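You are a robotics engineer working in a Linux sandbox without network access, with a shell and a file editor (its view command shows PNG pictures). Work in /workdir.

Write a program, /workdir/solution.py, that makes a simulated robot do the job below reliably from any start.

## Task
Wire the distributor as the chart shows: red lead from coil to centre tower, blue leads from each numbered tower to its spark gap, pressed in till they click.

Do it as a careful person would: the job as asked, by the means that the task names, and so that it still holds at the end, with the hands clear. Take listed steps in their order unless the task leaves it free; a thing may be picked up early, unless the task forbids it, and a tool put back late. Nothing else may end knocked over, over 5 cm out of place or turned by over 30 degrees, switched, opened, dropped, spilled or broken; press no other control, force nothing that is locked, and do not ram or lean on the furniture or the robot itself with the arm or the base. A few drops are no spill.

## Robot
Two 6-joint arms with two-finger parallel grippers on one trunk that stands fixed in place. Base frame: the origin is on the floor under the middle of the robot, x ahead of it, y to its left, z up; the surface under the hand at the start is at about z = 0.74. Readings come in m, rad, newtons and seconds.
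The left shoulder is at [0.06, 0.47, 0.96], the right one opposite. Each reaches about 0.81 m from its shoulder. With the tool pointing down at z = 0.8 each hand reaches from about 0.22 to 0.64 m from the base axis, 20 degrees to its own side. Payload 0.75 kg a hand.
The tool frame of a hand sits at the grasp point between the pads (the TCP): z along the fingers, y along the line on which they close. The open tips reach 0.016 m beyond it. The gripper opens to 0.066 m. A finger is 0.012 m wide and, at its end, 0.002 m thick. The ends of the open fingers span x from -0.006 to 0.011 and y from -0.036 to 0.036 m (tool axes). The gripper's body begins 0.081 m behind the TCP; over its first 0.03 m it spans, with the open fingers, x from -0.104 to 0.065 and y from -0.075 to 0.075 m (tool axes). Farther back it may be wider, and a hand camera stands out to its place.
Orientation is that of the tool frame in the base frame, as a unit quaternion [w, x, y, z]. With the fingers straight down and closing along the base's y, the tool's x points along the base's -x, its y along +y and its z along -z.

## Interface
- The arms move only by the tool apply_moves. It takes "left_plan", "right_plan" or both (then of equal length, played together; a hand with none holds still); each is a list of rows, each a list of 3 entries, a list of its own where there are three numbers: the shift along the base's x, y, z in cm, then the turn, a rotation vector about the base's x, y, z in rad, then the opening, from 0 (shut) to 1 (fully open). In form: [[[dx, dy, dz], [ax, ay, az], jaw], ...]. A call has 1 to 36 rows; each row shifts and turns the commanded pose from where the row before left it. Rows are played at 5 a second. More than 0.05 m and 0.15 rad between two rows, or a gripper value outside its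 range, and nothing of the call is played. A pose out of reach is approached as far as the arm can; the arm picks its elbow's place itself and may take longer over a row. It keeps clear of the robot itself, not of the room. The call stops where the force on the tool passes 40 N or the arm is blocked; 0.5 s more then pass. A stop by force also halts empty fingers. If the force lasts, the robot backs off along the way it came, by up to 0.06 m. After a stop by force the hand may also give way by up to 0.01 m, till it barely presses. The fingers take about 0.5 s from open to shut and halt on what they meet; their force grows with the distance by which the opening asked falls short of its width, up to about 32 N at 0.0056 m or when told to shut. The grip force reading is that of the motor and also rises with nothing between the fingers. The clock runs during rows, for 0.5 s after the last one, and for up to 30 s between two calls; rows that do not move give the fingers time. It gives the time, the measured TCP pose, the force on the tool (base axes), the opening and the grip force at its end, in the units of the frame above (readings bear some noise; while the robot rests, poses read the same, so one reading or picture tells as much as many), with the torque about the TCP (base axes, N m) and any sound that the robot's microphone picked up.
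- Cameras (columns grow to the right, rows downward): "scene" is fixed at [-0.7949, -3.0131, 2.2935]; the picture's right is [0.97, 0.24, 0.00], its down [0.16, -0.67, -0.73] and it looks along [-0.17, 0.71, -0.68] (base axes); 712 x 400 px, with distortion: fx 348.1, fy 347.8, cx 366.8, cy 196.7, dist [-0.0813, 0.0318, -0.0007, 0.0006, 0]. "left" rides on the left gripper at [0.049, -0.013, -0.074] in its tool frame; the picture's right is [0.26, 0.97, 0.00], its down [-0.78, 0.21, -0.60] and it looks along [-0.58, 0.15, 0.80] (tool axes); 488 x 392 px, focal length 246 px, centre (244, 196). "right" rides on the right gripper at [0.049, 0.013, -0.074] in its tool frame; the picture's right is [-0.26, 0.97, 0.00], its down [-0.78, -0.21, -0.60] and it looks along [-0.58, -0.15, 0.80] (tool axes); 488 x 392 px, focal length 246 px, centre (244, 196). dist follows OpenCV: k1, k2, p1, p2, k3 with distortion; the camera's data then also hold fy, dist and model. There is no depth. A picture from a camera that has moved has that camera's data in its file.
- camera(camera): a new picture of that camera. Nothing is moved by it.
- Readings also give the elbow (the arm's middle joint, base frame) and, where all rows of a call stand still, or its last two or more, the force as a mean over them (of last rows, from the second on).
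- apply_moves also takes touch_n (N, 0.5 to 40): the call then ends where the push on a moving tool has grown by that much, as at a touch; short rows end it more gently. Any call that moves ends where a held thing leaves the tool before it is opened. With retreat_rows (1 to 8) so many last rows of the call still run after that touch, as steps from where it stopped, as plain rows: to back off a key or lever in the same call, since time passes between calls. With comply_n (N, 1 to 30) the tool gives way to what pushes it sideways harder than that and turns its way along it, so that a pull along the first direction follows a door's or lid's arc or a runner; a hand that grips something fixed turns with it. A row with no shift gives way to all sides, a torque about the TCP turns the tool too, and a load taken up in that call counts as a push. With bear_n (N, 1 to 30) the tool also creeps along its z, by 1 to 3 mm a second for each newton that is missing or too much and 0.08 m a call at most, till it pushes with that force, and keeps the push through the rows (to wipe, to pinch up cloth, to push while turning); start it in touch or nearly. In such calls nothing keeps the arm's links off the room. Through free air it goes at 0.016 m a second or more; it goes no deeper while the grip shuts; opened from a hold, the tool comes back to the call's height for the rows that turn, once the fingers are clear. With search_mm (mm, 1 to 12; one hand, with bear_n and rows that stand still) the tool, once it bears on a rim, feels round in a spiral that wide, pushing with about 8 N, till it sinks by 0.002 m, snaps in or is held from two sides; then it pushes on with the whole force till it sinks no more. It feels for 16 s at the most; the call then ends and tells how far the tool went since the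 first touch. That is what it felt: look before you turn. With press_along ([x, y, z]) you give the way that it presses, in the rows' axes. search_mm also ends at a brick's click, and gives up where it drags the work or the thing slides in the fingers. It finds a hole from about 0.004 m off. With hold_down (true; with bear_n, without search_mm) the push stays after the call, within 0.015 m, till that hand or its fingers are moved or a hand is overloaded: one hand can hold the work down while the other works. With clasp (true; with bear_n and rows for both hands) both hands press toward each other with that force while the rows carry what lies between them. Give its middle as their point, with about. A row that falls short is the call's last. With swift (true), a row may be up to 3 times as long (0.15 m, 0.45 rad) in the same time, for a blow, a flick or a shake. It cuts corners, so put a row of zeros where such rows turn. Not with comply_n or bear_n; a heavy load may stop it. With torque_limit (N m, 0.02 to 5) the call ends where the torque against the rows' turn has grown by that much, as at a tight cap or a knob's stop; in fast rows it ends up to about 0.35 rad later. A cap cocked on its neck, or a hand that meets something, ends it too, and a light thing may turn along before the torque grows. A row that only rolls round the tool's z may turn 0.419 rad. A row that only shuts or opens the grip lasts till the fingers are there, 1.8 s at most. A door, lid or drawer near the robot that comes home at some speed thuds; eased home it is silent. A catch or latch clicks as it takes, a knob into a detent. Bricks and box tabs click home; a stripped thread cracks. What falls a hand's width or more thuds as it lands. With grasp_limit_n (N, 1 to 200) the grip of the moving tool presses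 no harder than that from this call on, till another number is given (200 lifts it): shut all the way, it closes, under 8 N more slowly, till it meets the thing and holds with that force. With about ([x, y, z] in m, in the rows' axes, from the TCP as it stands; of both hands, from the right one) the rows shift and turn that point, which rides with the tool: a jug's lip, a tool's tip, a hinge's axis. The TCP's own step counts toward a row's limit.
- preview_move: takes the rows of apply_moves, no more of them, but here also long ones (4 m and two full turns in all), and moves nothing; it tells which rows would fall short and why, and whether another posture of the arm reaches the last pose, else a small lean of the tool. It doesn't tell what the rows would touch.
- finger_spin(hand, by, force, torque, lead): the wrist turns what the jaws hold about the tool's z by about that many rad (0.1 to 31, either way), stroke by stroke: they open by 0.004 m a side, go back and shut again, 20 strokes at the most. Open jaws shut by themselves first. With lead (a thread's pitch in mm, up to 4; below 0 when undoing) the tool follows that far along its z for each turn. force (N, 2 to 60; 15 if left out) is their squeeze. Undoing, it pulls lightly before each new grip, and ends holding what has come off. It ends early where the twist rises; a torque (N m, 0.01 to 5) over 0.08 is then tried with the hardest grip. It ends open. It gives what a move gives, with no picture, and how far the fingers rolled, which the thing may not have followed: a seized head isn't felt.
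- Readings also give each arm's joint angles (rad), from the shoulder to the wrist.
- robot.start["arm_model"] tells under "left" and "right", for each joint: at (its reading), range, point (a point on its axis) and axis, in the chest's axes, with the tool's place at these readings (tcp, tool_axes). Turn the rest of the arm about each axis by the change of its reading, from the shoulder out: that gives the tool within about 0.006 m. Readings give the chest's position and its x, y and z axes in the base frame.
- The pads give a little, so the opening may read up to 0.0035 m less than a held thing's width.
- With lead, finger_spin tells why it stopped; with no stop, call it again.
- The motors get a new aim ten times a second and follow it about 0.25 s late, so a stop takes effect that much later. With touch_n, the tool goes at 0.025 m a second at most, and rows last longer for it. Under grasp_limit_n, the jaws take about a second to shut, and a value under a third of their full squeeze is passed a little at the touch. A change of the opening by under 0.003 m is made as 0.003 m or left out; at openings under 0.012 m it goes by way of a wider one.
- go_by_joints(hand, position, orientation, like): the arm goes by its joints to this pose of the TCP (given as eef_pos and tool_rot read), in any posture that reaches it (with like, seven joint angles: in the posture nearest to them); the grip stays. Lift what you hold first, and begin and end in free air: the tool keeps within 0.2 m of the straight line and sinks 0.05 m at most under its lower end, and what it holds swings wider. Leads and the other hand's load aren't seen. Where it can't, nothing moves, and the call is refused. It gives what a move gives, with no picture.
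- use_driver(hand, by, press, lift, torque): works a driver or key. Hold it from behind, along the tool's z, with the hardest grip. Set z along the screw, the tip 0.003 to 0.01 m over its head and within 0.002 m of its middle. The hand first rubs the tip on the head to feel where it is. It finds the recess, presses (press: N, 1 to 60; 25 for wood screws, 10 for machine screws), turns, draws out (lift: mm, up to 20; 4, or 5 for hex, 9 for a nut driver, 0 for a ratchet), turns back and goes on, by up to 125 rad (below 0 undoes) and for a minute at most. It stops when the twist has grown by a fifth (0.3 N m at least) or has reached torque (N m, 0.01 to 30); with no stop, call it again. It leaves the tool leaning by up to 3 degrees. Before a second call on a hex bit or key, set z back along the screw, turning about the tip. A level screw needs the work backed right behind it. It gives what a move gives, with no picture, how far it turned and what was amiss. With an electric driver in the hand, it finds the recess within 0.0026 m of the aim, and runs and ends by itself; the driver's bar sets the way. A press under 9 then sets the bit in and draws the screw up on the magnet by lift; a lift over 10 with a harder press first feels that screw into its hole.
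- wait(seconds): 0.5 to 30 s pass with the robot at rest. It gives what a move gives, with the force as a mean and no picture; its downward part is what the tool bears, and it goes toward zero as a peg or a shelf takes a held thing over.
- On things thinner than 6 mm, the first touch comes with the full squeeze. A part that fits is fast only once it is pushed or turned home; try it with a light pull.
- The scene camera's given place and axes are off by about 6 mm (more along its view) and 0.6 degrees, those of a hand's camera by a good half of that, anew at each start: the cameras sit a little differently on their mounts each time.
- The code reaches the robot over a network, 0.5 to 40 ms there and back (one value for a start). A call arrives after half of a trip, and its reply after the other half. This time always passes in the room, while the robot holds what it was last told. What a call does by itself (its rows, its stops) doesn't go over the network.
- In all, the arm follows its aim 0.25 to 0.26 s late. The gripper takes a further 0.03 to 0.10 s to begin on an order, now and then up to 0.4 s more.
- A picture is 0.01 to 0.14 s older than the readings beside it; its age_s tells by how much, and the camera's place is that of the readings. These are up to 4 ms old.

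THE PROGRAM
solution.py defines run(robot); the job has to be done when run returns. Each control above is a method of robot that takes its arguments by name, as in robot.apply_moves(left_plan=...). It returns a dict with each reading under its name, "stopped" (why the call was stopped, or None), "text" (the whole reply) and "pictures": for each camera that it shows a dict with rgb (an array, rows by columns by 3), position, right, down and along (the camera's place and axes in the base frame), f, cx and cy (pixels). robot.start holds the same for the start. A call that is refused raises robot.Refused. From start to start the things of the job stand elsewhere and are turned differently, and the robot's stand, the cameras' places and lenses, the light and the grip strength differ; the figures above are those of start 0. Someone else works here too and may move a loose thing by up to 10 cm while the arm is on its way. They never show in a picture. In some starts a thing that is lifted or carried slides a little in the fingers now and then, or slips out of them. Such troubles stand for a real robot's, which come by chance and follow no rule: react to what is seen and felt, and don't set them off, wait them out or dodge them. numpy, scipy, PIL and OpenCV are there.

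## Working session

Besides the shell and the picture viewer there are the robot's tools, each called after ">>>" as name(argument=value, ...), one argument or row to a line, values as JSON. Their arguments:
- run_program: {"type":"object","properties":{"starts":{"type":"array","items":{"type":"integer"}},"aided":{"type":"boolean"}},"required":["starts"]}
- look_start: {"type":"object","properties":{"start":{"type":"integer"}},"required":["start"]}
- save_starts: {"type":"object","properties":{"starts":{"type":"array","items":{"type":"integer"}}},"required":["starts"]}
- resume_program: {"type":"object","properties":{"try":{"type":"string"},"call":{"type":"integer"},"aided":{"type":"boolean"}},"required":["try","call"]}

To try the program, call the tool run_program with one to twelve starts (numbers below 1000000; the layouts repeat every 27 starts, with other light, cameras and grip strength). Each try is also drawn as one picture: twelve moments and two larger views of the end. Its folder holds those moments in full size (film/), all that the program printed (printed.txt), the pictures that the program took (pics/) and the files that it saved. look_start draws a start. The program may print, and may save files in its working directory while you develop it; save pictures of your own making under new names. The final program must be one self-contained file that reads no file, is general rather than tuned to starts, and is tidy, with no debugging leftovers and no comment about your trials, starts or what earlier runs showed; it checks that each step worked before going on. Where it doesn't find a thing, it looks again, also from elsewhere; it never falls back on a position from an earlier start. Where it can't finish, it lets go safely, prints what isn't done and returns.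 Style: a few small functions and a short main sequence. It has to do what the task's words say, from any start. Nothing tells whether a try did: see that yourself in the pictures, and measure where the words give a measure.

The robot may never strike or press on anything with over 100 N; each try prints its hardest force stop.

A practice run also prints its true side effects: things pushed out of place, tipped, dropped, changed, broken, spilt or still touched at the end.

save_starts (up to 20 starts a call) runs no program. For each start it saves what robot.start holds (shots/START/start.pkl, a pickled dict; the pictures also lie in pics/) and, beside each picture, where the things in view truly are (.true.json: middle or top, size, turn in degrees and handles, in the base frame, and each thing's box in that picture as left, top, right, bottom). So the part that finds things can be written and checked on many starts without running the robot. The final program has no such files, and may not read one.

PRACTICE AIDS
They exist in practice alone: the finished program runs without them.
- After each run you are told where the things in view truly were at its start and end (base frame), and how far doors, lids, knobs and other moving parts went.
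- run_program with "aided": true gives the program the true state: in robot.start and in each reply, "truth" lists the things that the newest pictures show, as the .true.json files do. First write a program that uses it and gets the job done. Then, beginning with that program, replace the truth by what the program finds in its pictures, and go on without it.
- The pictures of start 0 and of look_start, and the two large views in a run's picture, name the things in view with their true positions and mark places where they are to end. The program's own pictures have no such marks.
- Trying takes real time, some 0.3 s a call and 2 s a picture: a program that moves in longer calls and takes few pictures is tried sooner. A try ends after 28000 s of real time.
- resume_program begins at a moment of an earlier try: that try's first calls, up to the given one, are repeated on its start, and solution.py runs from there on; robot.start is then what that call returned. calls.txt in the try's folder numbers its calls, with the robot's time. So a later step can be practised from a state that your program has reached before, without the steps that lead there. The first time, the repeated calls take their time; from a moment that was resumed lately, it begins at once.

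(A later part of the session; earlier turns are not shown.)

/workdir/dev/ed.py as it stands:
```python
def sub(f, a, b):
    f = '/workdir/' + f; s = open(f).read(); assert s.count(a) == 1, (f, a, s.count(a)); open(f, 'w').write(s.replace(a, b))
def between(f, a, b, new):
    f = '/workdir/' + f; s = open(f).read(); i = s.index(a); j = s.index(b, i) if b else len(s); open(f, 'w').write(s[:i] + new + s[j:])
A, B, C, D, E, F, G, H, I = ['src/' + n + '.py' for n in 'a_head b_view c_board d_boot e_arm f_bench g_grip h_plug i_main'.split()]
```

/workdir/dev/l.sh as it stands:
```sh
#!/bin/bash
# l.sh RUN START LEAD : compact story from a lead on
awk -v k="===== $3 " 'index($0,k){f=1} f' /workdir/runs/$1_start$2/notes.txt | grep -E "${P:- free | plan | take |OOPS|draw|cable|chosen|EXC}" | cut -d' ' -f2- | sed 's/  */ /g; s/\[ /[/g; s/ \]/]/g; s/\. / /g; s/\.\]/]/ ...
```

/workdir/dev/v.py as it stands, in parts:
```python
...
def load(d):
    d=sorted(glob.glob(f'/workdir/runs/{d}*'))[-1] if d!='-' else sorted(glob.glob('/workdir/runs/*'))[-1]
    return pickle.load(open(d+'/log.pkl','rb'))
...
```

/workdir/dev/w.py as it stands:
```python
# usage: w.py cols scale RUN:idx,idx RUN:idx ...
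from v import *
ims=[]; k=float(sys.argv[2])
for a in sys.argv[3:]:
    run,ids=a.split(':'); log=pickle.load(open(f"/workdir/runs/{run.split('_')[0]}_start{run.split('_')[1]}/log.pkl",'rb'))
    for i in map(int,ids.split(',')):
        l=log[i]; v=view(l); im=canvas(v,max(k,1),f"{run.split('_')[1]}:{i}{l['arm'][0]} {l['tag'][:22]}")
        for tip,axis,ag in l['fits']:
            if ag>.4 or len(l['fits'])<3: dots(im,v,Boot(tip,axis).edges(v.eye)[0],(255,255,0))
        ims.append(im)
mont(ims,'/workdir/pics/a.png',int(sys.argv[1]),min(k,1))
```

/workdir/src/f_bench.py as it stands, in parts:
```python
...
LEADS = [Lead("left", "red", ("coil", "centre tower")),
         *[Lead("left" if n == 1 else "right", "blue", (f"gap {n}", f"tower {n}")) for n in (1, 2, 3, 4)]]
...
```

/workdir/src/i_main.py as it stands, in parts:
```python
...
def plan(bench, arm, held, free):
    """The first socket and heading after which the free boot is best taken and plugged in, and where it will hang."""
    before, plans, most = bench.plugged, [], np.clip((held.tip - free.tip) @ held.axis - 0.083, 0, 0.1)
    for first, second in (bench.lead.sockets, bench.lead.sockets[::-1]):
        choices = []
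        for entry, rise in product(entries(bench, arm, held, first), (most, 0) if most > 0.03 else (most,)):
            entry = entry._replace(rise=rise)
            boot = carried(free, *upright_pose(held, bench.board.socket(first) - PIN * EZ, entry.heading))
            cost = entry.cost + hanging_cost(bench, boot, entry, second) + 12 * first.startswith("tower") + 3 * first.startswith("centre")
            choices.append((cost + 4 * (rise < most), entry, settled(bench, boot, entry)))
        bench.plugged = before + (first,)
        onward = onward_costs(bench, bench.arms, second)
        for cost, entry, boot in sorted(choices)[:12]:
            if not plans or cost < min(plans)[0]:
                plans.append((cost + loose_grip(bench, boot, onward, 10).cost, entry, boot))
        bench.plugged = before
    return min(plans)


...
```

```bash
cd /workdir && python dev/stat3.py 3 | grep -v "^34\|^42"; echo; python dev/stat3.py 1 | grep -v "^34\|^42" | grep -E "X|D"; echo;  python dev/stat3.py 4 | grep -v "^34\|^42" | grep -E "X|D"
```

```text
45:6 0,-73,-140 h42 a-48 $8 > -44,-169,30 r $2 h104 
45:7 10,-73,-88 h36 a-46 $4 > -59,-160,66 r $1 h79 
58:114 14,-69,-95 h40 a-38 $4 > -46,-158,67 r $0 h93 
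46:53 9,-68,-80 h45 a-37 $3 > -45,-160,66 r $0 h99 
46:52 -19,-96,-138 h65 a-36 $6 > 12,-148,40 r $0 h94 
51:41 15,-69,-110 h45 a-32 $6 > -10,-123,40 r $0 h96 
45:9 20,-63,-88 h44 a-28 $4 > -6,-98,40 r $1 h89 
58:87 21,-64,-88 h44 a-27 $5 > -45,-158,66 r $0 h98 
50:29 26,-60,-82 h40 a-26 $6 > -49,-160,67 r $0 h92 
46:33 -26,-53,-189 h90 a-26 $7 > -16,-123,37 r $0 h95 
45:8 37,-60,-110 h34 a-24 $13 > -35,-127,76 r $8 h98 
58:56 31,-57,-80 h40 a-21 $6 > -7,-101,41 r $0 h95 
46:27 -1,-72,-97 h70 a-20 $4 > -8,-107,40 r $0 h90 
58:144 35,-66,-95 h42 a-20 $4 > -137,-216,11 r $1 h81 XDXDX
58:62 -2,-67,-90 h75 a-16 $10 > -4,-106,40 r $7 h90 
58:61 -7,-70,-89 h80 a-15 $3 > -7,-92,41 r $0 h84 
50:32 10,-74,-95 h67 a-15 $4 > -9,-104,41 r $1 h89 
45:13 -6,-66,-85 h80 a-15 $2 > -6,-94,41 r $0 h95 
51:76 -6,-69,-85 h80 a-14 $2 > -6,-99,40 r $0 h84 
51:43 -6,-72,-91 h80 a-14 $3 > -3,-91,40 r $0 h83 
46:48 -4,-68,-88 h79 a-14 $2 > -4,-89,41 r $0 h96 
45:16 -5,-66,-85 h80 a-14 $2 > -4,-88,41 r $0 h83 
51:145 2,-73,-92 h75 a-13 $5 > 0,-108,40 r $2 h84 
50:34 1,-69,-83 h76 a-13 $2 > -6,-96,41 r $1 h83 
46:38 -4,-69,-87 h81 a-12 $2 > -4,-90,40 r $0 h78 
51:55 -15,-65,-84 h91 a-11 $2 > -3,-85,41 r $0 h84 
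50:40 -10,-72,-85 h86 a-11 $2 > -2,-91,40 r $0 h96 
51:35 5,-68,-91 h74 a-11 $8 > -13,-113,40 r $6 h101 
50:65 -3,-65,-81 h81 a-11 $2 > -7,-96,41 r $1 h78 
46:45 -3,-71,-89 h81 a-11 $3 > 0,-93,41 r $0 h95 
50:30 15,-66,-91 h66 a-11 $3 > -9,-105,41 r $0 h94 
58:172 -4,-75,-97 h82 a-11 $7 > 1,-101,40 r $2 h89 
51:127 9,-64,-79 h71 a-10 $2 > -1,-105,41 r $0 h95 
51:39 5,-62,-85 h76 a-9 $2 > -5,-93,40 r $0 h83 
50:28 -4,-60,-80 h85 a-8 $1 > -6,-91,41 r $0 h95 
46:36 -1,-66,-82 h83 a-7 $3 > -3,-89,41 r $1 h78 
45:14 7,-63,-92 h76 a-7 $4 > -2,-92,41 r $0 h96 
50:49 4,-60,-91 h80 a-6 $3 > -4,-88,40 r $1 h83 
50:63 1,-65,-83 h83 a-6 $3 > -4,-87,41 r $0 h78 
45:20 15,-65,-84 h71 a-6 $4 > -9,-105,41 r $0 h89 
46:31 4,-56,-70 h80 a-5 $1 > -4,-93,41 r $0 h96 
51:90 -1,-64,-83 h85 a-5 $3 > -1,-81,39 r $1 h77 
46:50 -1,-59,-82 h86 a-4 $2 > -4,-90,40 r $0 h96 
58:117 1,-62,-79 h85 a-4 $2 > -3,-90,40 r $1 h78 
58:82 17,-58,-81 h70 a-3 $2 > -9,-105,40 r $0 h95 
45:12 2,-57,-79 h86 a-1 $2 > -3,-86,40 r $1 h84 
50:60 -18,-45,-96 h110 a-1 $4 > 7,-122,37 r $0 h102 XDX
51:47 16,-60,-85 h74 a-1 $3 > -4,-92,40 r $0 h89 

58:62 3,-68,-83 h-65 a-152 $17 > -122,-3,30 l $13 h-37 XXX
50:49 1,68,-94 h-30 a59 $10 > -40,82,39 l $6 h-60 X
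46:36 -6,65,-86 h-30 a65 $9 > -41,85,39 l $6 h-60 X

50:28 19,-65,-89 h95 a21 $3 > -64,-131,95 r $0 h83 X
46:53 10,-71,-87 h105 a23 $3 > -6,-117,40 r $1 h102 X
50:60 43,-4,-128 h30 a24 $16 > -80,-246,14 r $1 h94 X
45:12 15,10,5 h91 a124 $18 > -81,-126,94 r $4 h-18 X
46:45 25,6,-47 h116 a129 $16 > -84,-105,74 r $6 h5 X
45:9 -14,59,-154 h78 a181 $24 > -127,-146,23 r $8 h78 XXDX
46:36 -10,67,-153 h85 a183 $25 > -133,-150,21 r $11 h81 XDXDX
```

```bash
cd /workdir/dev && python - <<'EOF'
from ed import *
sub(I, """0.083, 0, 0.1)
    for first""", """0.083, 0, 0.1)
    if bench.lead is LEADS[2] and most < 0.02:
        most = -0.005    # the free pin is to catch on the gap block's edge, before the posts
    for first""")
EOF
cd .. ; grep -E "^c[0-9]+ p[0-9]+ \(\(|chosen|OOPS|=====| take | plan " runs/058_start144/notes.txt | cut -d' ' -f2- | sed 's/  */ /g; s/\[ /[/g; s/ \]/]/g; s/\b0\.\([0-9]\)/.\1/g; s/blue //g' | cut -c1-330 | head -40
```

```text
p8 ===== 0 0 42.10
p11 ((red [.202 .283] 9 .00 -1 19 .25) (red [.208 .239] 9 .12 1 19 .25))
p11 chosen red [.208 .239 .748] 38
p17 plan coil -100 cost 2.87 [119. 105. 80.] [-.05 .04 1.]
p31 ===== 0 1 185.70
p33 take l [120. 103. 88.] [-.03 .02 1.] cost 1.77 h -73 .03 38 28 ((11.00 -5.00 96.00) (47.00 -11.00 120.00))
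p55 ===== 1 2 285.80
p58 (([.346 .487] -37 .00 1 -2 .09) ([.373 .522] -37 .00 -1 -2 .09))
p58 chosen [.346 .487 .746] 38
p64 plan gap 1 -70 cost 10.00 [-8. 58. 40.] [.2 .13 .97]
p78 ===== 1 3 392.60
p80 take l [-6. 54. 39.] [.23 .02 .97] cost 9.74 h -55 -.12 30 28 ((27.00 -2.00 101.00) (42.00 -2.00 149.00))
p100 ===== 2 4 491.10
p103 (([.244 -.173] 17 .00 -1 1 .15) ([.311 -.313] -17 .05 -1 1 .09) ([.258 -.214] 17 .00 1 1 .15) ([.297 -.354] -18 .06 1 1 .09) ([.229 -.033] 15 .01 1 -7 1.07) ([.217 .008] 23 .00 -1 -7 1.07))
p103 chosen [.244 -.173 .745] 38
p109 plan gap 2 40 cost 11.15 [-91. -102. 63.] [.46 -.02 .89]
p121 ===== 2 5 638.70
p123 take l [-97. -110. 70.] [.41 .03 .91] cost 3.42 h -12 -.39 30 28 ((61.00 -16.00 49.00) (100.00 -37.00 34.00))
p139 ===== 3 6 722.50
p142 (([.311 -.312] -17 .06 0 0 4) ([.228 -.035] 14 .02 1 9 1.68) ([.205 .021] 12 .04 -1 9 1.68))
p142 chosen [.228 -.035 .744] 30
p144 OOPS the boot is not where it was expected fetch/pick_up/refind
p145 ===== 3 6 789.70
p148 (([.31 -.314] -17 .06 -1 1 .07) ([.297 -.355] -18 .05 1 1 .07) ([.228 -.057] 25 .00 0 0 4))
p148 chosen [.31 -.314 .747] 38
p154 plan gap 3 45 cost 4.15 [8. -100. 41.] [.23 -.08 .97]
p185 ===== 3 7 938.60
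p199 take r [-137. -216. 11.] [.45 -.03 .89] cost 1.32 h 81 -.05 38 28 ((48.00 -2.00 96.00) (72.00 -2.00 144.00))
p203 OOPS there is no boot between the fingers second_end/take_loose/shut_on/measure_held
p204 ===== 3 7 1089.00
p206 OOPS there is no room for the left hand second_end/draw_out/need_room
p206 ===== 3 7 1111.40
p209 OOPS there is no room for the left hand second_end/draw_out/need_room
p209 ===== 3 7 1138.80
p211 take r [-178. -138. 11.] [.93 .32 -.16] cost 27.26 h 160 -.98 22 28 ((98.00 29.00 -21.00) (146.00 29.00 -33.00))
p214 OOPS there is no room for the right hand second_end/take_loose/need_room
p215 ===== 3 7 1191.60
p217 OOPS there is no room for the left hand second_end/draw_out/need_room
p217 ===== 3 7 1215.90
p219 OOPS there is no room for the left hand second_end/draw_out/need_room
```

```bash
cd /workdir/dev && python w.py 4 0.8 058_144:103,142,143,144,148,154,186,187,188,198,201,203; awk '/plan gap 3/{f=1} f' ../runs/058_start144/notes.txt | grep -v "off\|one\|slack" | head -50 | cut -c1-200
```

```text
c490 p154 plan gap 3 45 cost 4.15 [   8. -100.   41.] [ 0.23 -0.08  0.97]
c495 p155 entry gap 3 cost 0.14 h 42 w 42
c498 p155   force [-1.6 -2.8  1. ]
c500 p156 watch 0.92 -44 0.14
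c502 p157 watch 0.92 -50 0.09
c516 p167 lowered
c537 p181 lowered
c553 p183   press 1/6/1 4/3/0 6/5/1 6/8/4 8/7/5 11/7/6 15/4/6 18/3/7 21/0/7 23/3/7 23/6/11* 26/9/10*
c562 p185 ===== 3 7 938.60
c565 p186 seen ((1.11 0.66)) pairs ()
c567 p187 seen ((1.01 0.84) (0.65 0.34)) pairs (1.11 -2.77)
c569 p188 seen () pairs (1.11 -2.77)
c571 p189 seen () pairs (1.11 -2.77)
c574 p190 seen () pairs (1.11 -2.77)
c576 p191 seen ((0.86 0.57)) pairs ()
c578 p192 seen ((1.45 0.87)) pairs (-15.07)
c580 p193 seen ((0.69 0.39)) pairs (-1.08 -15.07 -18.91)
c582 p194 seen ((0.72 0.68) (1.49 0.92) (0.68 0.47)) pairs (2.60 -0.75 -1.08)
c584 p195 seen ((1.30 0.73) (1.15 0.66)) pairs ()
c586 p196 seen ((0.71 0.38)) pairs (-0.66 -1.80)
c588 p197 seen ((0.98 0.73)) pairs (0.91 0.21 -0.47)
c591 p198 seen ((1.68 0.97)) pairs (2.29 1.36 1.21)
c594 p199 seen ((0.64 0.33)) pairs (2.29 1.36 1.21)
c594 p199 take r [-137. -216.   11.] [ 0.45 -0.03  0.89] cost 1.32 h 81 -0.05 38 28 ((48.00 -2.00 96.00) (72.00 -2.00 144.00))
c605 p203 OOPS there is no boot between the fingers second_end/take_loose/shut_on/measure_held
c605 p203   at [-127. -220.   27.] [-0.145  0.802 -0.58 ] [ 0.8  0.6  2.2  1.9  0.8 -2.2] [-0.2  0.6  1.2] [0.1  0.03 0.04]
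c607 p204 observed
c621 p204 ===== 3 7 1089.00
c623 p205 seen ((1.51 0.96)) pairs ()
c625 p206 seen ((1.59 0.92)) pairs (2.95)
c625 p206 draw left 111.31 -77 ((-203.00 -144.00 15.00) (-65.00 -106.00 -14.00) (-99.00 -155.00 83.00) (-41.00 -160.00 83.00) (6.00 -126.00 83.00) (6.00 -126.00 15.00))
c626 p206 OOPS there is no room for the left hand second_end/draw_out/need_room
c626 p206   at [-123.  334.  298.] [ 0.241 -0.041 -0.97 ] [ 0.1 -0.7  2.3 -0.1  1.3  0.4] [-1.   0.4  0.5] [-0.03 -0.1   0.  ]
c632 p206 ===== 3 7 1111.40
c635 p207 seen ((1.66 0.96)) pairs ()
c637 p208 seen () pairs ()
c639 p209 seen ((1.62 0.92)) pairs (2.56)
c639 p209 draw left 111.52 -81 ((-201.00 -155.00 24.00) (-66.00 -110.00 -7.00) (-94.00 -158.00 83.00) (-36.00 -158.00 83.00) (9.00 -121.00 83.00) (9.00 -121.00 15.00))
c640 p209 OOPS there is no room for the left hand second_end/draw_out/need_room
c640 p209   at [-124.  328.  300.] [ 0.25  -0.071 -0.966] [ 0.1 -0.7  2.3 -0.1  1.4  0.4] [-0.2  0.7 -0.7] [ 0.04 -0.05 -0.01]
c646 p209 ===== 3 7 1138.80
c649 p210 seen ((1.53 0.93)) pairs ()
c651 p211 seen ((1.87 0.95)) pairs (3.20)
c651 p211 take r [-178. -138.   11.] [ 0.93  0.32 -0.16] cost 27.26 h 160 -0.98 22 28 ((98.00 29.00 -21.00) (146.00 29.00 -33.00))
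c654 p212 refound [-175. -144.    7.] [ 0.9   0.42 -0.12] 0.92 [-1. -3. -4.]
c656 p213 refound [-177. -143.    8.] [ 0.9   0.42 -0.11] 0.96 [ 1. -4. -6.]
c658 p214 refound [-177. -143.    7.] [ 0.9   0.42 -0.11] 0.95 [ 1. -4. -6.]
c658 p214 OOPS there is no room for the right hand second_end/take_loose/need_room
c658 p214   at [-153. -143.   33.] [-0.497 -0.048 -0.866] [1.06 0.97 1.06 0.42 1.44 0.55] [ 3.8  5.9 -2. ] [-0.11  0.03  0.05]
c660 p215 observed
```

View /workdir/pics/a.png

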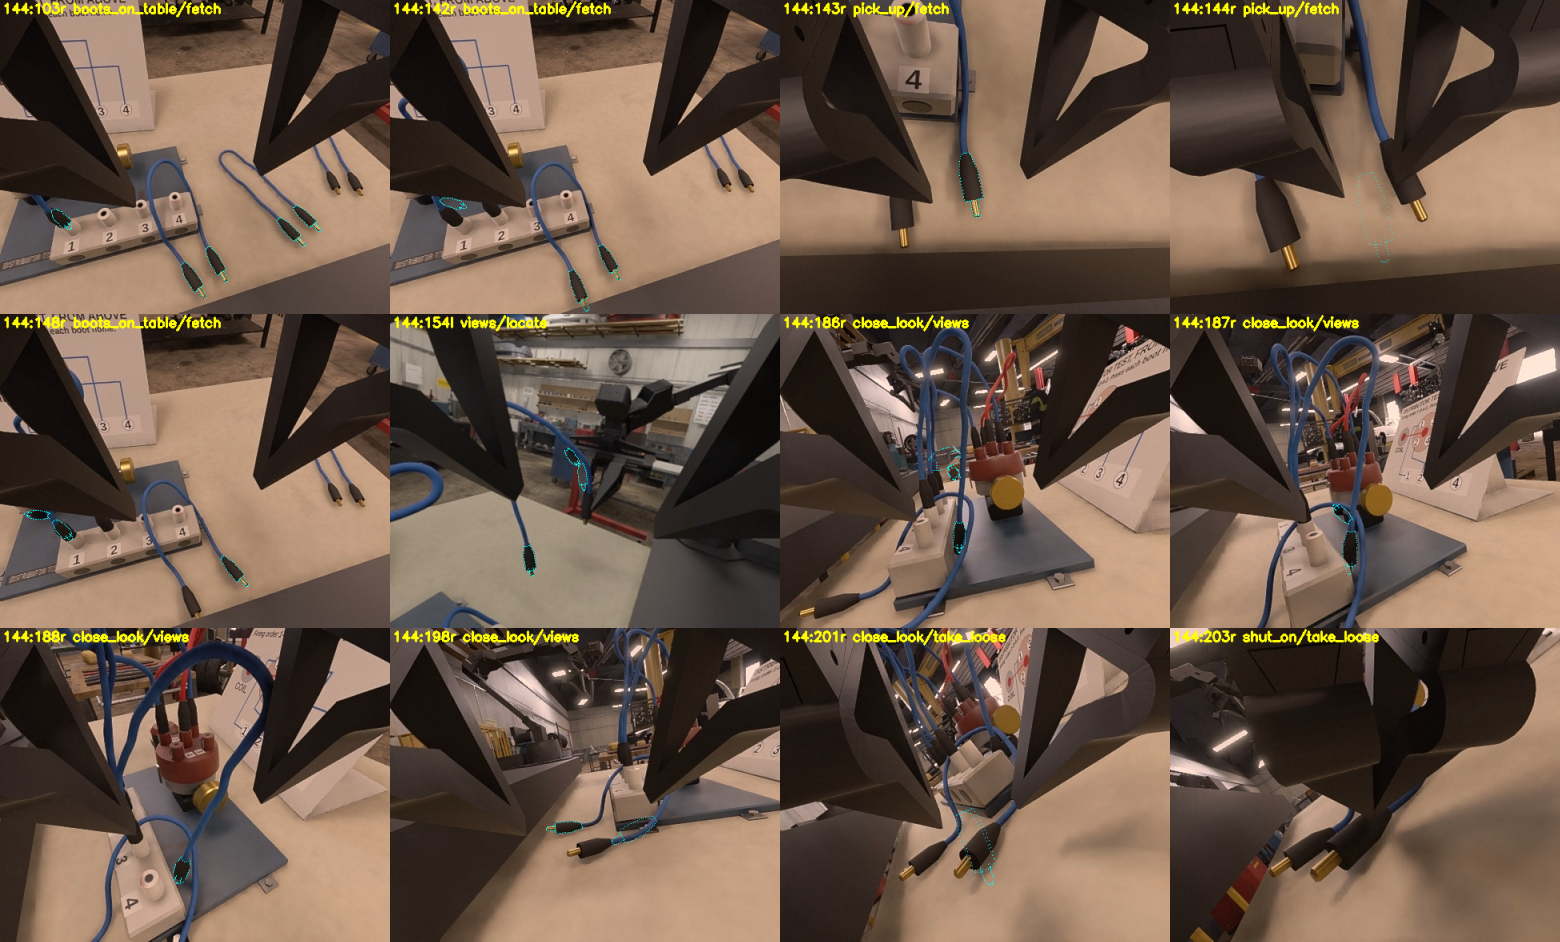

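```bash
cd /workdir; for r in 045:9 046:36 050:63 051:90 058:117; do echo "== $r"; P="chosen|OOPS| free | plan " W=60 N=30 dev/l.sh ${r%:*} ${r#*:} 2; done; for d in runs/04[56]_* runs/05[018]_*; do grep -E "chosen" $d/notes.txt | grep -v " 38$" | sed "s|^|${d#runs/} |" ; done | tr '\n' ';' | sed 's/_start/:/g; s/chosen//g; s/  */ /g; s/c[0-9]* p/p/g'
```

```text
== 045:9
p101 ch [.227 -.031 .748] 30;p108 free [15 -24 -60] [.04 .13 .99];p108 plan gap 2 50 $18.12 [-49 -76 90] [-0 .36 .93];p108 !! awk;p111 ch [.306 -.313 .747] 38;p117 free [-4 -68 -84] [-.05 -.27 .96];p117 plan gap 2 40 $11.56 [-91 -108 63] [.47 -.07 .88];p150 ch [.24 -.173 .745] 38;p156 free [20 -63 -88] [.08 -.24 .97];p156 plan gap 3 50 $4.82 [-3 -104 44] [.24 -.1 .97];p195 ch [.341 -.116 .746] 38;p202 free [-31 -9 -46] [.22 -.11 .97];p202 plan gap 4 35 $14.32 [-84 -156 78] [.24 .04 .97];p202 !! awk;p206 ch [.324 -.049 .749] 38;p207 !! boot is not where it was expected fetch/pick_up/refi;p211 ch [.324 -.049 .749] 38;p212 !! boot is not where it was expected fetch/pick_up/refi;p216 ch [.326 -.053 .748] 38;p217 !! boot is not where it was expected fetch/pick_up/refi;p221 ch [.325 -.052 .749] 38;p222 !! boot is not where it was expected fetch/pick_up/refi;p226 ch [.32 -.076 .749] 38;p233 free [-29 33 -31] [.38 -.02 .93];p233 plan gap 4 115 $8.70 [-81 -171 61] [-.15 .35 .93];p233 !! awk;p236 ch [.314 -.146 .746] 38;p246 free [-14 59 -154] [.44 .03 .9];p246 plan gap 4 75 $24.98 [-124 -130 26] [.08 .43 .9];p267 !! right arm stop 2nd/take_loose/travel;
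== 046:36
p111 ch [.228 -.032 .745] 30;p120 free [-55 35 -138] [.38 .29 .88];p120 plan gap 2 30 $30.21 [-129 -22 26] [.18 .44 .88];p120 !! awk;p123 ch [.243 -.172 .745] 38;p129 free [-2 -71 -89] [-.04 -.25 .97];p129 plan gap 2 45 $11.91 [-90 -113 66] [.51 -0 .86];p170 ch [.346 -.207 .747] 38;p177 free [13 -16 -36] [-.07 .02 1];p177 plan gap 3 15 $15.20 [-47 -90 80] [-.07 0 1];p177 !! awk;p180 ch [.295 -.355 .747] 38;p186 free [-0 62 -87] [-.04 .23 .97];p186 plan gap 3 40 $27.67 [-110 -37 49] [-.14 .18 .97];p186 !! awk;p189 ch [.289 -.22 .745] 38;p195 free [-1 -66 -82] [-.03 -.23 .97];p195 plan gap 3 80 $3.34 [1 -91 42] [.22 -.07 .97];p246 ch [.302 -.128 .748] 38;p256 free [-57 91 -220] [.02 .46 .89];p256 plan gap 4 115 $15.26 [-108 -251 24] [-.49 -.02 .87];p256 !! awk;p259 ch [.251 -.109 .75] 38;p268 free [-10 67 -153] [.55 -.23 .81];p268 plan gap 4 85 $25.57 [-131 -135 23] [.28 .52 .81];p290 !! something is in the right hand's way 2nd/take_loose/;p313 !!re is no room for the right hand 2nd/draw_out/need_ro;p315 !! right arm stop 2nd/draw_out/go;p332 !! something is in the right hand's way 2nd/take_loose/;p351 !! left arm did not get through its move (fell short) 2;
== 050:63
p97 ch [.23 -.032 .747] 22;p106 free [-54 41 -141] [.34 .28 .9];p106 plan gap 2 30 $23.85 [-131 -17 27] [.15 .41 .9];p106 !! awk;p109 ch [.242 -.174 .746] 38;p115 free [-0 -70 -89] [-.03 -.27 .96];p115 plan gap 2 45 $11.97 [-89 -112 66] [.52 -0 .85];p158 ch [.308 -.204 .746] 38;p168 free [-58 92 -225] [.04 .46 .89];p168 plan gap 3 115 $12.71 [-103 -211 24] [-.52 .06 .85];p168 !! awk;p171 ch [.31 -.314 .747] 38;p177 free [1 -65 -83] [-.02 -.25 .97];p177 plan gap 3 80 $3.16 [0 -88 41] [.24 -.07 .97];p221 ch [.255 -.116 .749] 38;p230 free [-11 73 -153] [.6 -.19 .78];p230 plan gap 4 115 $21.53 [-100 -227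 18] [-.19 .76 .62];p230 !! awk;p233 ch [.283 -.122 .749] 38;p245 free [-98 69 -243] [-.05 .53 .85];p245 plan gap 4 115 $10.95 [-61 -300 24] [-.57 0 .82];
== 051:90
p104 ch [.23 -.032 .744] 30;p110 free [-91 -21 -153] [-.09 .4 .91];p110 plan gap 2 115 $34.54 [-7 -99 43] [-.32 -.25 .91];p110 !! awk;p113 ch [.247 -.17 .747] 38;p120 free [33 -47 -73] [.14 -.19 .97];p120 plan gap 2 15 $10.90 [-88 -70 69] [.5 -.09 .86];p159 ch [.299 -.353 .747] 38;p165 free [-6 64 -88] [-.05 .22 .97];p165 plan gap 3 35 $28.51 [-112 -34 49] [-.14 .18 .97];p165 !! awk;p168 ch [.292 -.123 .746] 38;p174 free [-1 -64 -83] [-.02 -.24 .97];p174 plan gap 3 85 $3.19 [0 -85 41] [.24 -.04 .97];p221 !! no blue lead can be taken fetch;p241 !! no blue lead can be taken fetch;p261 !! no blue lead can be taken fetch;p281 !! no blue lead can be taken fetch;p301 !! no blue lead can be taken fetch;p321 !! no blue lead can be taken fetch;p341 !! no blue lead can be taken fetch;p361 !! no blue lead can be taken fetch;p381 !! no blue lead can be taken fetch;p401 !! no blue lead can be taken fetch;p421 !! no blue lead can be taken fetch;p441 !! no blue lead can be taken fetch;
== 058:117
p97 ch [.229 -.032 .746] 22;p106 free [-53 37 -140] [.37 .27 .89];p106 plan gap 2 25 $27.43 [-143 -67 23] [.26 .6 .76];p106 !! awk;p109 ch [.243 -.175 .745] 38;p115 free [4 -66 -86] [-.01 -.25 .97];p115 plan gap 2 45 $11.34 [-89 -105 66] [.52 .03 .85];p150 ch [.309 -.226 .747] 38;p160 free [-60 89 -230] [.02 .47 .88];p160 plan gap 3 115 $16.60 [-95 -219 23] [-.53 .08 .84];p160 !! awk;p163 ch [.311 -.315 .747] 38;p169 free [1 -62 -79] [-.02 -.22 .98];p169 plan gap 3 85 $2.28 [-2 -83 41] [.22 -.03 .98];p216 ch [.227 -.017 .747] 22;p222 free [13 -92 -140] [-.47 .02 .88];p222 plan gap 4 80 $9.41 [29 -134 40] [-.1 -.46 .88];
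045:11 p101 blue [ 0.302 -0.101 0.745] 0;045:11 p108 blue [ 0.301 -0.1 0.748] 0;045:12 p11 red [0.41 0.246 0.747] 0;045:12 p109 blue [ 0.321 -0.084 0.747] 0;045:13 p117 blue [ 0.278 -0.174 0.747] 22;045:16 p95 blue [ 0.296 -0.108 0.748] 0;045:20 p12 red [0.236 0.138 0.747] 30;045:20 p96 blue [ 0.249 -0.167 0.746] 0;045:7 p12 red [0.285 0.199 0.747] 30;045:7 p248 blue [ 0.291 -0.113 0.747] 22;045:8 p12 red [0.358 0.34 0.747] 30;045:8 p17 red [0.359 0.338 0.748] 30;045:8 p22 red [0.359 0.338 0.748] 30;045:8 p27 red [0.359 0.337 0.748] 30;045:8 p37 red [0.359 0.341 0.747] 30;045:8 p140 blue [ 0.333 -0.039 0.747] 0;045:9 p101 blue [ 0.227 -0.031 0.748] 30;046:27 p116 blue [ 0.278 -0.1 0.748] 0;046:33 p201 blue [ 0.272 -0.172 0.744] 22;046:36 p111 blue [ 0.228 -0.032 0.745] 30;046:38 p107 blue [ 0.3 -0.099 0.748] 0;046:45 p116 blue [ 0.254 -0.261 0.746] 0;046:50 p12 red [0.267 0.123 0.747] 22;046:52 p11 red [0.325 0.021 0.747] 22;046:52 p143 blue [ 0.329 -0.22 0.747] 0;046:53 p105 blue [ 0.198 -0.132 0.744] 30;050:28 p114 blue [ 0.285 -0.252 0.747] 22;050:29 p12 red [0.365 0.316 0.747] 30;050:30 p11 red [0.371 0.155 0.748] 0;050:30 p111 blue [ 0.283 -0.182 0.746] 0;050:34 p12 red [0.286 0.199 0.747] 30;050:34 p217 blue [ 0.291 -0.114 0.747] 22;050:40 p99 blue [ 0.28 -0.171 0.747] 22;050:49 p118 blue [ 0.312 -0.173 0.746] 22;050:60 p242 blue [ 0.438 -0.103 0.748] 0;050:60 p249 blue [ 0.434 -0.102 0.748] 0;050:60 p256 blue [ 0.38 -0.104 0.749] 22;050:63 p97 blue [ 0.23 -0.032 0.747] 22;050:65 p105 blue [ 0.297 -0.1 0.748] 22;051:127 p196 blue [ 0.446 -0.294 0.747] 30;051:127 p206 blue [ 0.27 -0.271 0.748] 22;051:145 p99 blue [ 0.293 -0.05 0.747] 0;051:145 p153 blue [ 0.286 -0.075 0.746] 30;051:35 p11 red [0.359 0.342 0.747] 30;051:35 p115 blue [ 0.331 -0.042 0.747] 0;051:39 p11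 red [0.408 0.246 0.747] 0;051:39 p115 blue [ 0.32 -0.085 0.747] 0;051:43 p102 blue [ 0.274 -0.057 0.748] 0;051:43 p108 blue [ 0.283 -0.117 0.746] 30;051:47 p12 red [0.232 0.138 0.747] 30;051:47 p97 blue [ 0.245 -0.169 0.748] 0;051:55 p131 blue [ 0.29 -0.245 0.745] 22;051:76 p93 blue [ 0.299 -0.127 0.747] 0;051:90 p104 blue [ 0.23 -0.032 0.744] 30;058:117 p97 blue [ 0.229 -0.032 0.746] 22;058:117 p216 blue [ 0.227 -0.017 0.747] 22;058:144 p142 blue [ 0.228 -0.035 0.744] 30;058:172 p123 blue [ 0.289 -0.044 0.746] 0;058:56 p12 red [0.364 0.318 0.747] 30;058:61 p11 red [0.286 0.199 0.747] 30;058:61 p198 blue [ 0.29 -0.111 0.749] 22;058:62 p17 red [0.36 0.343 0.746] 30;058:62 p172 blue [ 0.336 -0.039 0.747] 0;058:62 p279 blue [ 0.317 -0.1 0.747] 22;058:82 p122 blue [ 0.288 -0.243 0.745] 22;058:92 p90 blue [ 0.299 -0.102 0.748] 0;
```

```bash
cd /workdir; awk '/===== 1 /{f=1} f' runs/058_start62/notes.txt | grep -v " off \| one \|slack\|refound\| way \|lowered\|watch\|observed\|held" | head -90 | cut -d' ' -f2- | sed 's/  */ /g; s/\[ /[/g; s/ \]/]/g; s/\b0\.\([0-9]\)/.\1/g; s/blue //g; s/ ((.*//' | cut -c1-150
```

```text
p66 ===== 1 2 393.40
p69
p69 chosen [.317 .515 .746] 38
p74 seen
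p75 seen
p75 free [3. -68. -83.] [.01 -.24 .97]
p75 plan gap 1 -65 cost 17.48 [-124. -3. 29.] [-.22 -.11 .97]
p76 entry gap 1 cost .00 h -65 w -65
p76 force [-2.8 1.9 .8]
p85 press 5/4/4 7/3/5 12/1/6 16/3/6 19/1/7 15/10/8 14/11/11* 18/7/11*
p87 ===== 1 3 493.40
p88 seen
p89 seen
p89 take l [-122. -3. 30.] [-.22 -.1 .97] cost 13.32 h -37 .12 38 28
p94 entry tower 1 cost 12.57 h -15 w -15
p94 force [-5.3 1.5 1.2]
p111 press 7/6/1 12/2/2 14/4/3 16/5/4 21/3/4 23/1/5 26/3/5 32/2/6 29/3/7 28/1/7 33/1/7 32/1/7 32/0/7 32/1/7 31/1/7 31/1/7
p113 press 5/4/-1 10/1/-1 12/2/-1 18/2/-1 20/1/-1 25/1/-0 27/2/-1 31/4/-0 34/2/0 34/2/0 33/4/0 38/0/0 37/2/0 38/1/0 36/2/0 36/1/-0
p115 higher 2.04
p115 !! False (stopped in row 3 (left hand): the force on the tool passed its limit at 44 N ; the commanded pose is now the measured one)
p115 press 1/2/1 8/1/-0 8/6/0 11/7/0 15/2/0 16/8/1 22/4/-0 25/4/0 28/1/0 29/4/-0 33/2/-0 37/2/0 37/3/0
p117 !! False (stopped in row 3 (left hand): the force on the tool passed its limit at 42 N ; the commanded pose is now the measured one)
p117 press 2/1/-1 5/4/-0 5/4/-2 8/4/-2 12/5/-1 18/3/-0 20/4/-0 21/2/-1 25/8/-1 26/4/-1 27/4/-1 31/6/-1 34/4/-1
p119 OOPS the boot did not snap into the tower 1 second_end/plug/push_home
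p119 at [65. 39. 168.] [.71 -.19 -.678] [-.6 .4 1.7 .9 .4 -1.2] [2.1 -1.7 -.9] [-.01 .11 -.01]
p119 ===== 1 3 657.80
p120 filled tower 1 1.00 .84
p121 filled tower 1 1.00 .81
p122 filled tower 1 1.00 .60
p122 take l [72. 37. 158.] [0. 0. 1.] cost 22.76 h -43 .00 30 22 ()
p129 press 6/6/-0 5/1/-0 10/2/-1 14/4/0 18/0/0 20/1/0 24/1/1 32/1/2 31/1/2 28/1/2 29/4/2 29/1/2 30/1/2 30/4/1 32/1/2 30/1/2
p131 press 1/13/-0 0/7/-0 3/11/-0 9/3/-1 15/5/-1 17/2/-1 22/7/-0 23/1/-0 30/1/0 32/5/1 34/2/1 30/1/1 36/2/0 36/3/0 34/3/1 35/7/-0
p133 press 0/17/0 -1/10/0 2/4/0 8/1/-0 15/3/-0 21/2/0 23/2/-1 29/1/-0 32/7/0 32/2/1 36/2/-0 35/1/-0 36/6/-0 34/1/0 38/0/-0 36/1/-0
p135 !! False (stopped in row 3 (left hand): the force on the tool passed its limit at 44 N ; the commanded pose is now the measured one)
p135 press 1/3/0 0/1/-0 12/3/0 12/2/0 15/2/1 17/3/-0 22/4/1 24/2/1 27/1/1 34/2/1
p137 OOPS the boot did not snap into the tower 1 resume/plug/push_home
p137 at [69. 40. 170.] [.613 -.549 -.569] [-.5 .4 1.8 -1.8 .2 1.9] [1.4 -2. -3.7] [.02 .08 -.02]
p137 ===== 1 3 802.20
p138 filled tower 1 1.00 .77
p139 filled tower 1 1.00 .85
p140 filled tower 1 1.00 .63
p140 take l [72. 37. 158.] [0. 0. 1.] cost 22.76 h -43 .00 30 22 ()
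p147 press 3/1/-1 4/6/-1 8/4/-0 11/1/-1 19/6/-1 21/3/-1 24/1/-1 29/4/-0 28/1/-0 34/1/0 34/1/1 31/1/1 32/1/1 32/1/1 32/7/2 29/2/1
p149 !! False (stopped in row 3 (left hand): the force on the tool passed its limit at 44 N ; the commanded pose is now the measured one)
p149 press 4/1/-0 7/4/-0 11/7/-0 16/4/-1 19/2/-1 24/3/-0 27/3/-1 31/2/-1 31/4/-0 37/1/-1 37/2/-1 36/2/-1 37/1/-1 35/1/-1 36/1/-1
p151 !! False (stopped in row 3 (left hand): the force on the tool passed its limit at 42 N ; the commanded pose is now the measured one)
p151 press -4/12/0 -3/9/0 -2/11/-0 2/7/-0 1/11/-1 8/8/0 13/1/-0 16/5/-1 22/3/1 24/8/1 25/6/0 26/8/-0 30/3/1 35/4/1 33/0/1
p153 !! False (stopped in row 3 (left hand): the force on the tool passed its limit at 41 N ; the commanded pose is now the measured one)
p153 press 0/10/1 1/9/-0 1/7/-1 6/4/1 10/3/1 13/5/1 17/4/0 24/4/0 27/3/0 32/4/1 30/2/1 31/9/1
p155 OOPS the boot did not snap into the tower 1 resume/plug/push_home
p155 at [69. 41. 168.] [.631 -.584 -.51] [-.5 .4 1.8 -2.1 .3 2.3] [3.3 -2.5 -2.] [-.01 -.01 .09]
p155 ===== 1 3 937.80
p156 filled tower 1 1.00 .92
p157 filled tower 1 1.00 .88
p158 filled tower 1 1.00 .65
p158 take l [72. 37. 158.] [0. 0. 1.] cost 22.76 h -43 .00 30 22 ()
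p165 press 2/2/0 6/2/-0 6/2/-0 12/4/0 17/7/-0 19/3/1 23/2/2 24/0/2 30/5/1 30/7/2 28/1/2 32/3/1 31/0/2 31/0/2 30/1/2 32/1/2
p167 press 6/2/-0 8/2/0 11/6/-0 16/3/-0 20/2/-0 24/4/-0 23/4/-0 30/2/-0 32/2/0 32/1/0 34/3/-0 35/3/-0 31/1/-1 36/6/1 36/3/0 34/6/1
p169 out 0 0 [-0. 1. 5.] .03 -43
p169 out .02 0 [1. 1. 4.] .05 -44
p169 out .03 0 [-0. 2. 5.] .00 -43
p169 out .05 0 [1. 1. 4.] -.08 -40
p169 out .06 0 [-2. -2. -1.] -.03 -12
p169 out .08 0 [-0. -2. 4.] .00 -11
p169 out .10 0 [0. -1. 3.] -.03 -8
p169 out .11 0 [-0. -1. 2.] -.04 -7
p169 out .13 0 [-0. -2. 3.] .09 -8
p169 out .14 0 [0. -1. 4.] .06 -7
p169 out .16 0 [-0. -2. 3.] .07 -7
p169 ===== 2 4 1019.50
p172
p172 chosen [.336 -.039 .747] 0
p178
p178 chosen [.438 -.314 .747] 38
p179 chart legs [1 1]
p184 seen
p185 seen
p186 seen
p187 seen
p188 seen
p188 free [19. 79. -85.] [.05 .27 .96]
p188 plan gap 2 75 cost 7.22 [-135. 14. 27.] [-.25 .12 .96]
p189 pivot 34 .65 .55
p189 entry gap 2 cost .03 h 78 w 78
p189 force [-3.8 -3.1 .8]
p202 press 4/2/2 4/8/3 5/9/3 6/6/4 11/4/5 13/9/7 16/3/6 19/4/7 20/8/7 21/9/8 25/5/9 26/8/10* 27/6/11*
p204 ===== 2 5 1265.00
p205 seen () pairs ()
p206 seen () pairs ()
p207 seen () pairs ()
```

```bash
cd /workdir; grep -E " p(10[6-9]|11[0-9]|129|130|131|16[6-9]) " runs/058_start62/notes.txt | grep -E " off " | cut -d' ' -f2- | sed 's/  */ /g' | tr '\n' ';'; python - <<'EOF'
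import pickle,numpy as np
L=pickle.load(open('runs/058_start62/log.pkl','rb'))
for i in (109,111,113,119,131,137,155,167,169):
    e=L[i]; bx,by,yaw=e['board']
    print(i,[(t['centre'],t['tilt']) for t in e['truth'] if t['name']=='lead boot' and abs(t['centre'][0]-bx-.0725)<.012 and abs(t['centre'][1]-by-.037)<.012])
for i in range(203,214):
    e=L[i]; bx,by,yaw=e['board']
    print(i,[(((np.array(t['centre'])-[bx,by,.74])*1000).round().tolist(),t['tilt']) for t in e['truth'] if t['name']=='lead boot' and t['centre'][2]<.825])
EOF
cd dev; python w.py 4 0.8 058_62:112,113,188,203,205,206,207,208,209,210,211,212
```

```text
p107 off [1. 0.8 2.8] [-2.3 0.1] 75 0.64;p109 off [ 0.9 0.4 -1.3] [-3. 0.2] 76 0.63;p111 off [ 0.7 0.1 -2.1] [-3.2 0.1] 74 0.61;p113 off [ 0.1 0.2 -9.7] [0.3 0.3] 77 0.56;p115 off [ -0.4 0.2 -10.3] [0.5 0.9] 88 0.56;p117 off [-0.7 0.1 -9.5] [0. 0.9] 90 0.51;p119 off [-0.8 -0. -9.7] [-0.1 1.2] 84 0.52;p129 off [ 1. -0.7 -9. ] [-2.3 1.3] 76 0.63;p131 off [ -0.2 0.1 -10.2] [0.7 1.1] 72 0.59;p167 off [ 0.4 -0. -14.1] [-0.1 -0. ] 84 0.67;p169 off [ 0.3 -0.1 -14.1] [0. 0.] 88 0.63;109 [([0.554, 0.174, 0.907], 1)]
111 [([0.553, 0.174, 0.907], 1)]
113 [([0.554, 0.174, 0.899], 1)]
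119 [([0.553, 0.175, 0.899], 4)]
131 [([0.554, 0.175, 0.899], 2)]
137 [([0.554, 0.174, 0.899], 0)]
155 [([0.554, 0.175, 0.897], 2)]
167 [([0.554, 0.174, 0.895], 0)]
169 [([0.554, 0.174, 0.895], 0)]
203 [([-180.0, -351.0, 9.0], 85), ([-194.0, -267.0, 9.0], 92), ([-112.0, -290.0, 8.0], 90), ([-103.0, -336.0, 8.0], 90), ([-127.0, -2.0, 27.0], 13)]
204 [([-180.0, -351.0, 9.0], 85), ([-194.0, -267.0, 9.0], 92), ([-112.0, -290.0, 8.0], 90), ([-103.0, -336.0, 8.0], 90), ([-127.0, -2.0, 27.0], 13)]
205 [([-180.0, -351.0, 9.0], 85), ([-194.0, -267.0, 9.0], 92), ([-112.0, -290.0, 8.0], 90), ([-103.0, -336.0, 8.0], 90), ([-125.0, -68.0, 22.0], 40)]
206 [([-180.0, -351.0, 9.0], 85), ([-194.0, -267.0, 9.0], 92), ([-112.0, -290.0, 8.0], 90), ([-103.0, -336.0, 8.0], 90), ([-241.0, -16.0, 15.0], 23)]
207 [([-180.0, -351.0, 9.0], 85), ([-194.0, -267.0, 9.0], 92), ([-112.0, -290.0, 8.0], 90), ([-103.0, -336.0, 8.0], 90), ([-242.0, -15.0, 15.0], 21)]
208 [([-180.0, -351.0, 9.0], 85), ([-194.0, -267.0, 9.0], 92), ([-112.0, -290.0, 8.0], 90), ([-103.0, -336.0, 8.0], 90), ([-239.0, -20.0, 16.0], 35)]
209 [([-180.0, -351.0, 9.0], 85), ([-194.0, -267.0, 9.0], 92), ([-112.0, -290.0, 8.0], 90), ([-103.0, -336.0, 8.0], 90), ([-254.0, -3.0, -29.0], 17)]
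210 [([-180.0, -351.0, 9.0], 85), ([-194.0, -267.0, 9.0], 92), ([-112.0, -290.0, 8.0], 90), ([-103.0, -336.0, 8.0], 90), ([-254.0, -3.0, -29.0], 17)]
211 [([-180.0, -351.0, 9.0], 85), ([-194.0, -267.0, 9.0], 92), ([-112.0, -290.0, 8.0], 90), ([-103.0, -336.0, 8.0], 90), ([-254.0, -3.0, -29.0], 17)]
212 [([-180.0, -351.0, 9.0], 85), ([-194.0, -267.0, 9.0], 92), ([-112.0, -290.0, 8.0], 90), ([-103.0, -336.0, 8.0], 90), ([-254.0, -3.0, -29.0], 17)]
213 [([-180.0, -351.0, 9.0], 85), ([-194.0, -267.0, 9.0], 92), ([-112.0, -290.0, 8.0], 90), ([-103.0, -336.0, 8.0], 90), ([-254.0, -3.0, -29.0], 17)]
```

View /workdir/pics/a.png

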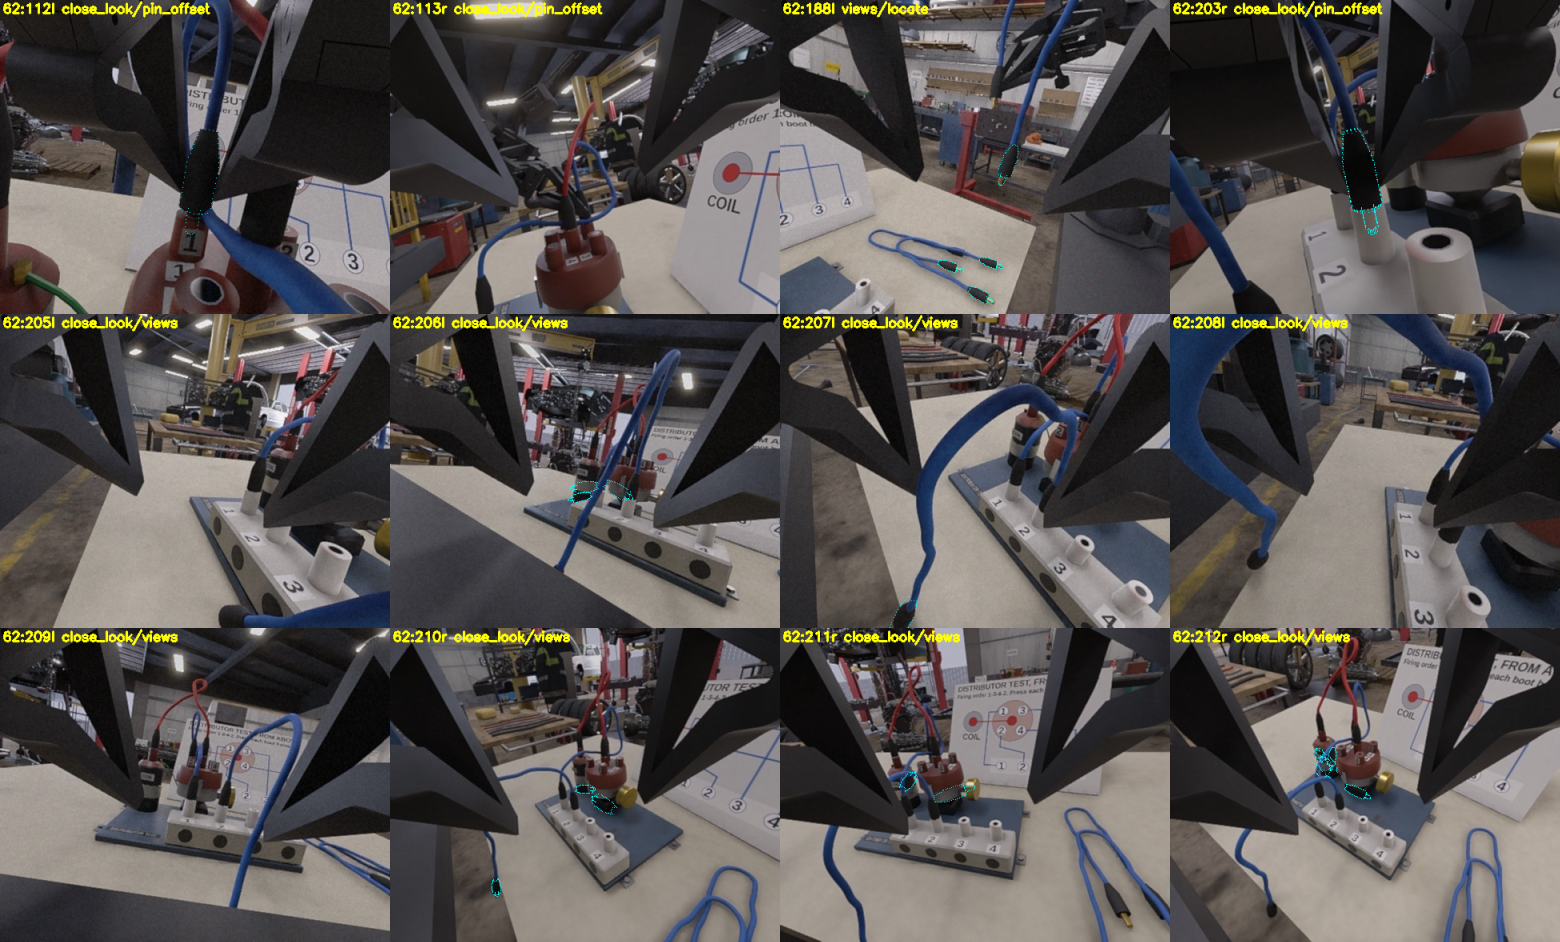

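```bash
cd /workdir; python dev/stat3.py 1 | awk '{split($2,a,","); if (a[2]<30 || a[3]<-110 || a[3]>-65) print}'; python dev/stat3.py 1 | awk '{print $5}' | sort | uniq -c | tr '\n' ' '; grep " p69 " runs/058_start62/notes.txt | cut -c1-200; for r in 045:8 051:35; do P="chosen|OOPS| free | plan |entry| take " W=90 N=7 dev/l.sh ${r%:*} ${r#*:} 1; done
```

```text
58:62 3,-68,-83 h-65 a-152 $17 > -122,-3,30 l $13 h-37 XXX
34:10 3,-20,-7 h-15 a-96 $20 > -70,-5,88 l $7 h65 
58:61 10,-69,-71 h10 a-71 $11 > -112,-32,27 l $16 h6 
45:7 26,-66,-79 h11 a-57 $13 > -110,-34,29 l $18 h5 
42:19 37,15,-11 h10 a32 $5 > -47,44,80 l $11 h-91 X
34:1 -1,73,-120 h-35 a55 $10 > -37,101,40 l $4 h-25 
58:82 -7,76,-128 h-35 a60 $10 > -38,102,39 l $4 h-31 
51:127 10,19,-11 h1 a63 $18 > -47,31,78 l $21 h-85 
58:172 13,25,-33 h6 a68 $15 > -56,57,77 l $9 h-73 
50:28 -18,93,-149 h-25 a75 $9 > -50,105,40 l $4 h-31 
51:55 -3,78,-127 h-14 a78 $10 > -63,105,40 l $4 h-25 
42:1 -4,76,-116 h-14 a79 $9 > -59,106,39 l $4 h-25 X
     10 $10       1 $11       2 $13       1 $15       1 $17       1 $18       1 $20       4 $5      16 $6      12 $7       8 $8      10 $9 c226 p69 ((blue [0.317 0.515] -24 0.04 -1 -1 0.70) (blue [0.302 0.472] -21 0.00 1 -1 0.70))
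c226 p69 chosen blue [0.317 0.515 0.746] 38
p85 ch [.299 .472 .747] 38;p91 free [3 65 -87] [-0 .2 .98];p91 plan gap 1 -61 $7.38 [-6 58 41] [.17 .1 .98];p92 entry gap 1 $.00 h -61 w -61;p105 take l [-11 62 39] [.22 .01 .98] $5.65 h -55 -.12 30 28;p110 entry tower 1 $6.52 h -43 w -43;p140 ch [.333 -.039 .747] 0;
p63 ch [.314 .513 .749] 38;p69 free [12 -61 -93] [-.01 -.21 .98];p69 plan gap 1 -111 $19.84 [-125 38 27] [-.19 .08 .98];p69 !! awk;p72 ch [.284 .376 .747] 38;p78 free [-4 67 -79] [-.06 .22 .97];p78 plan gap 1 -61 $13.19 [-8 65 41] [.17 .16 .97];
```

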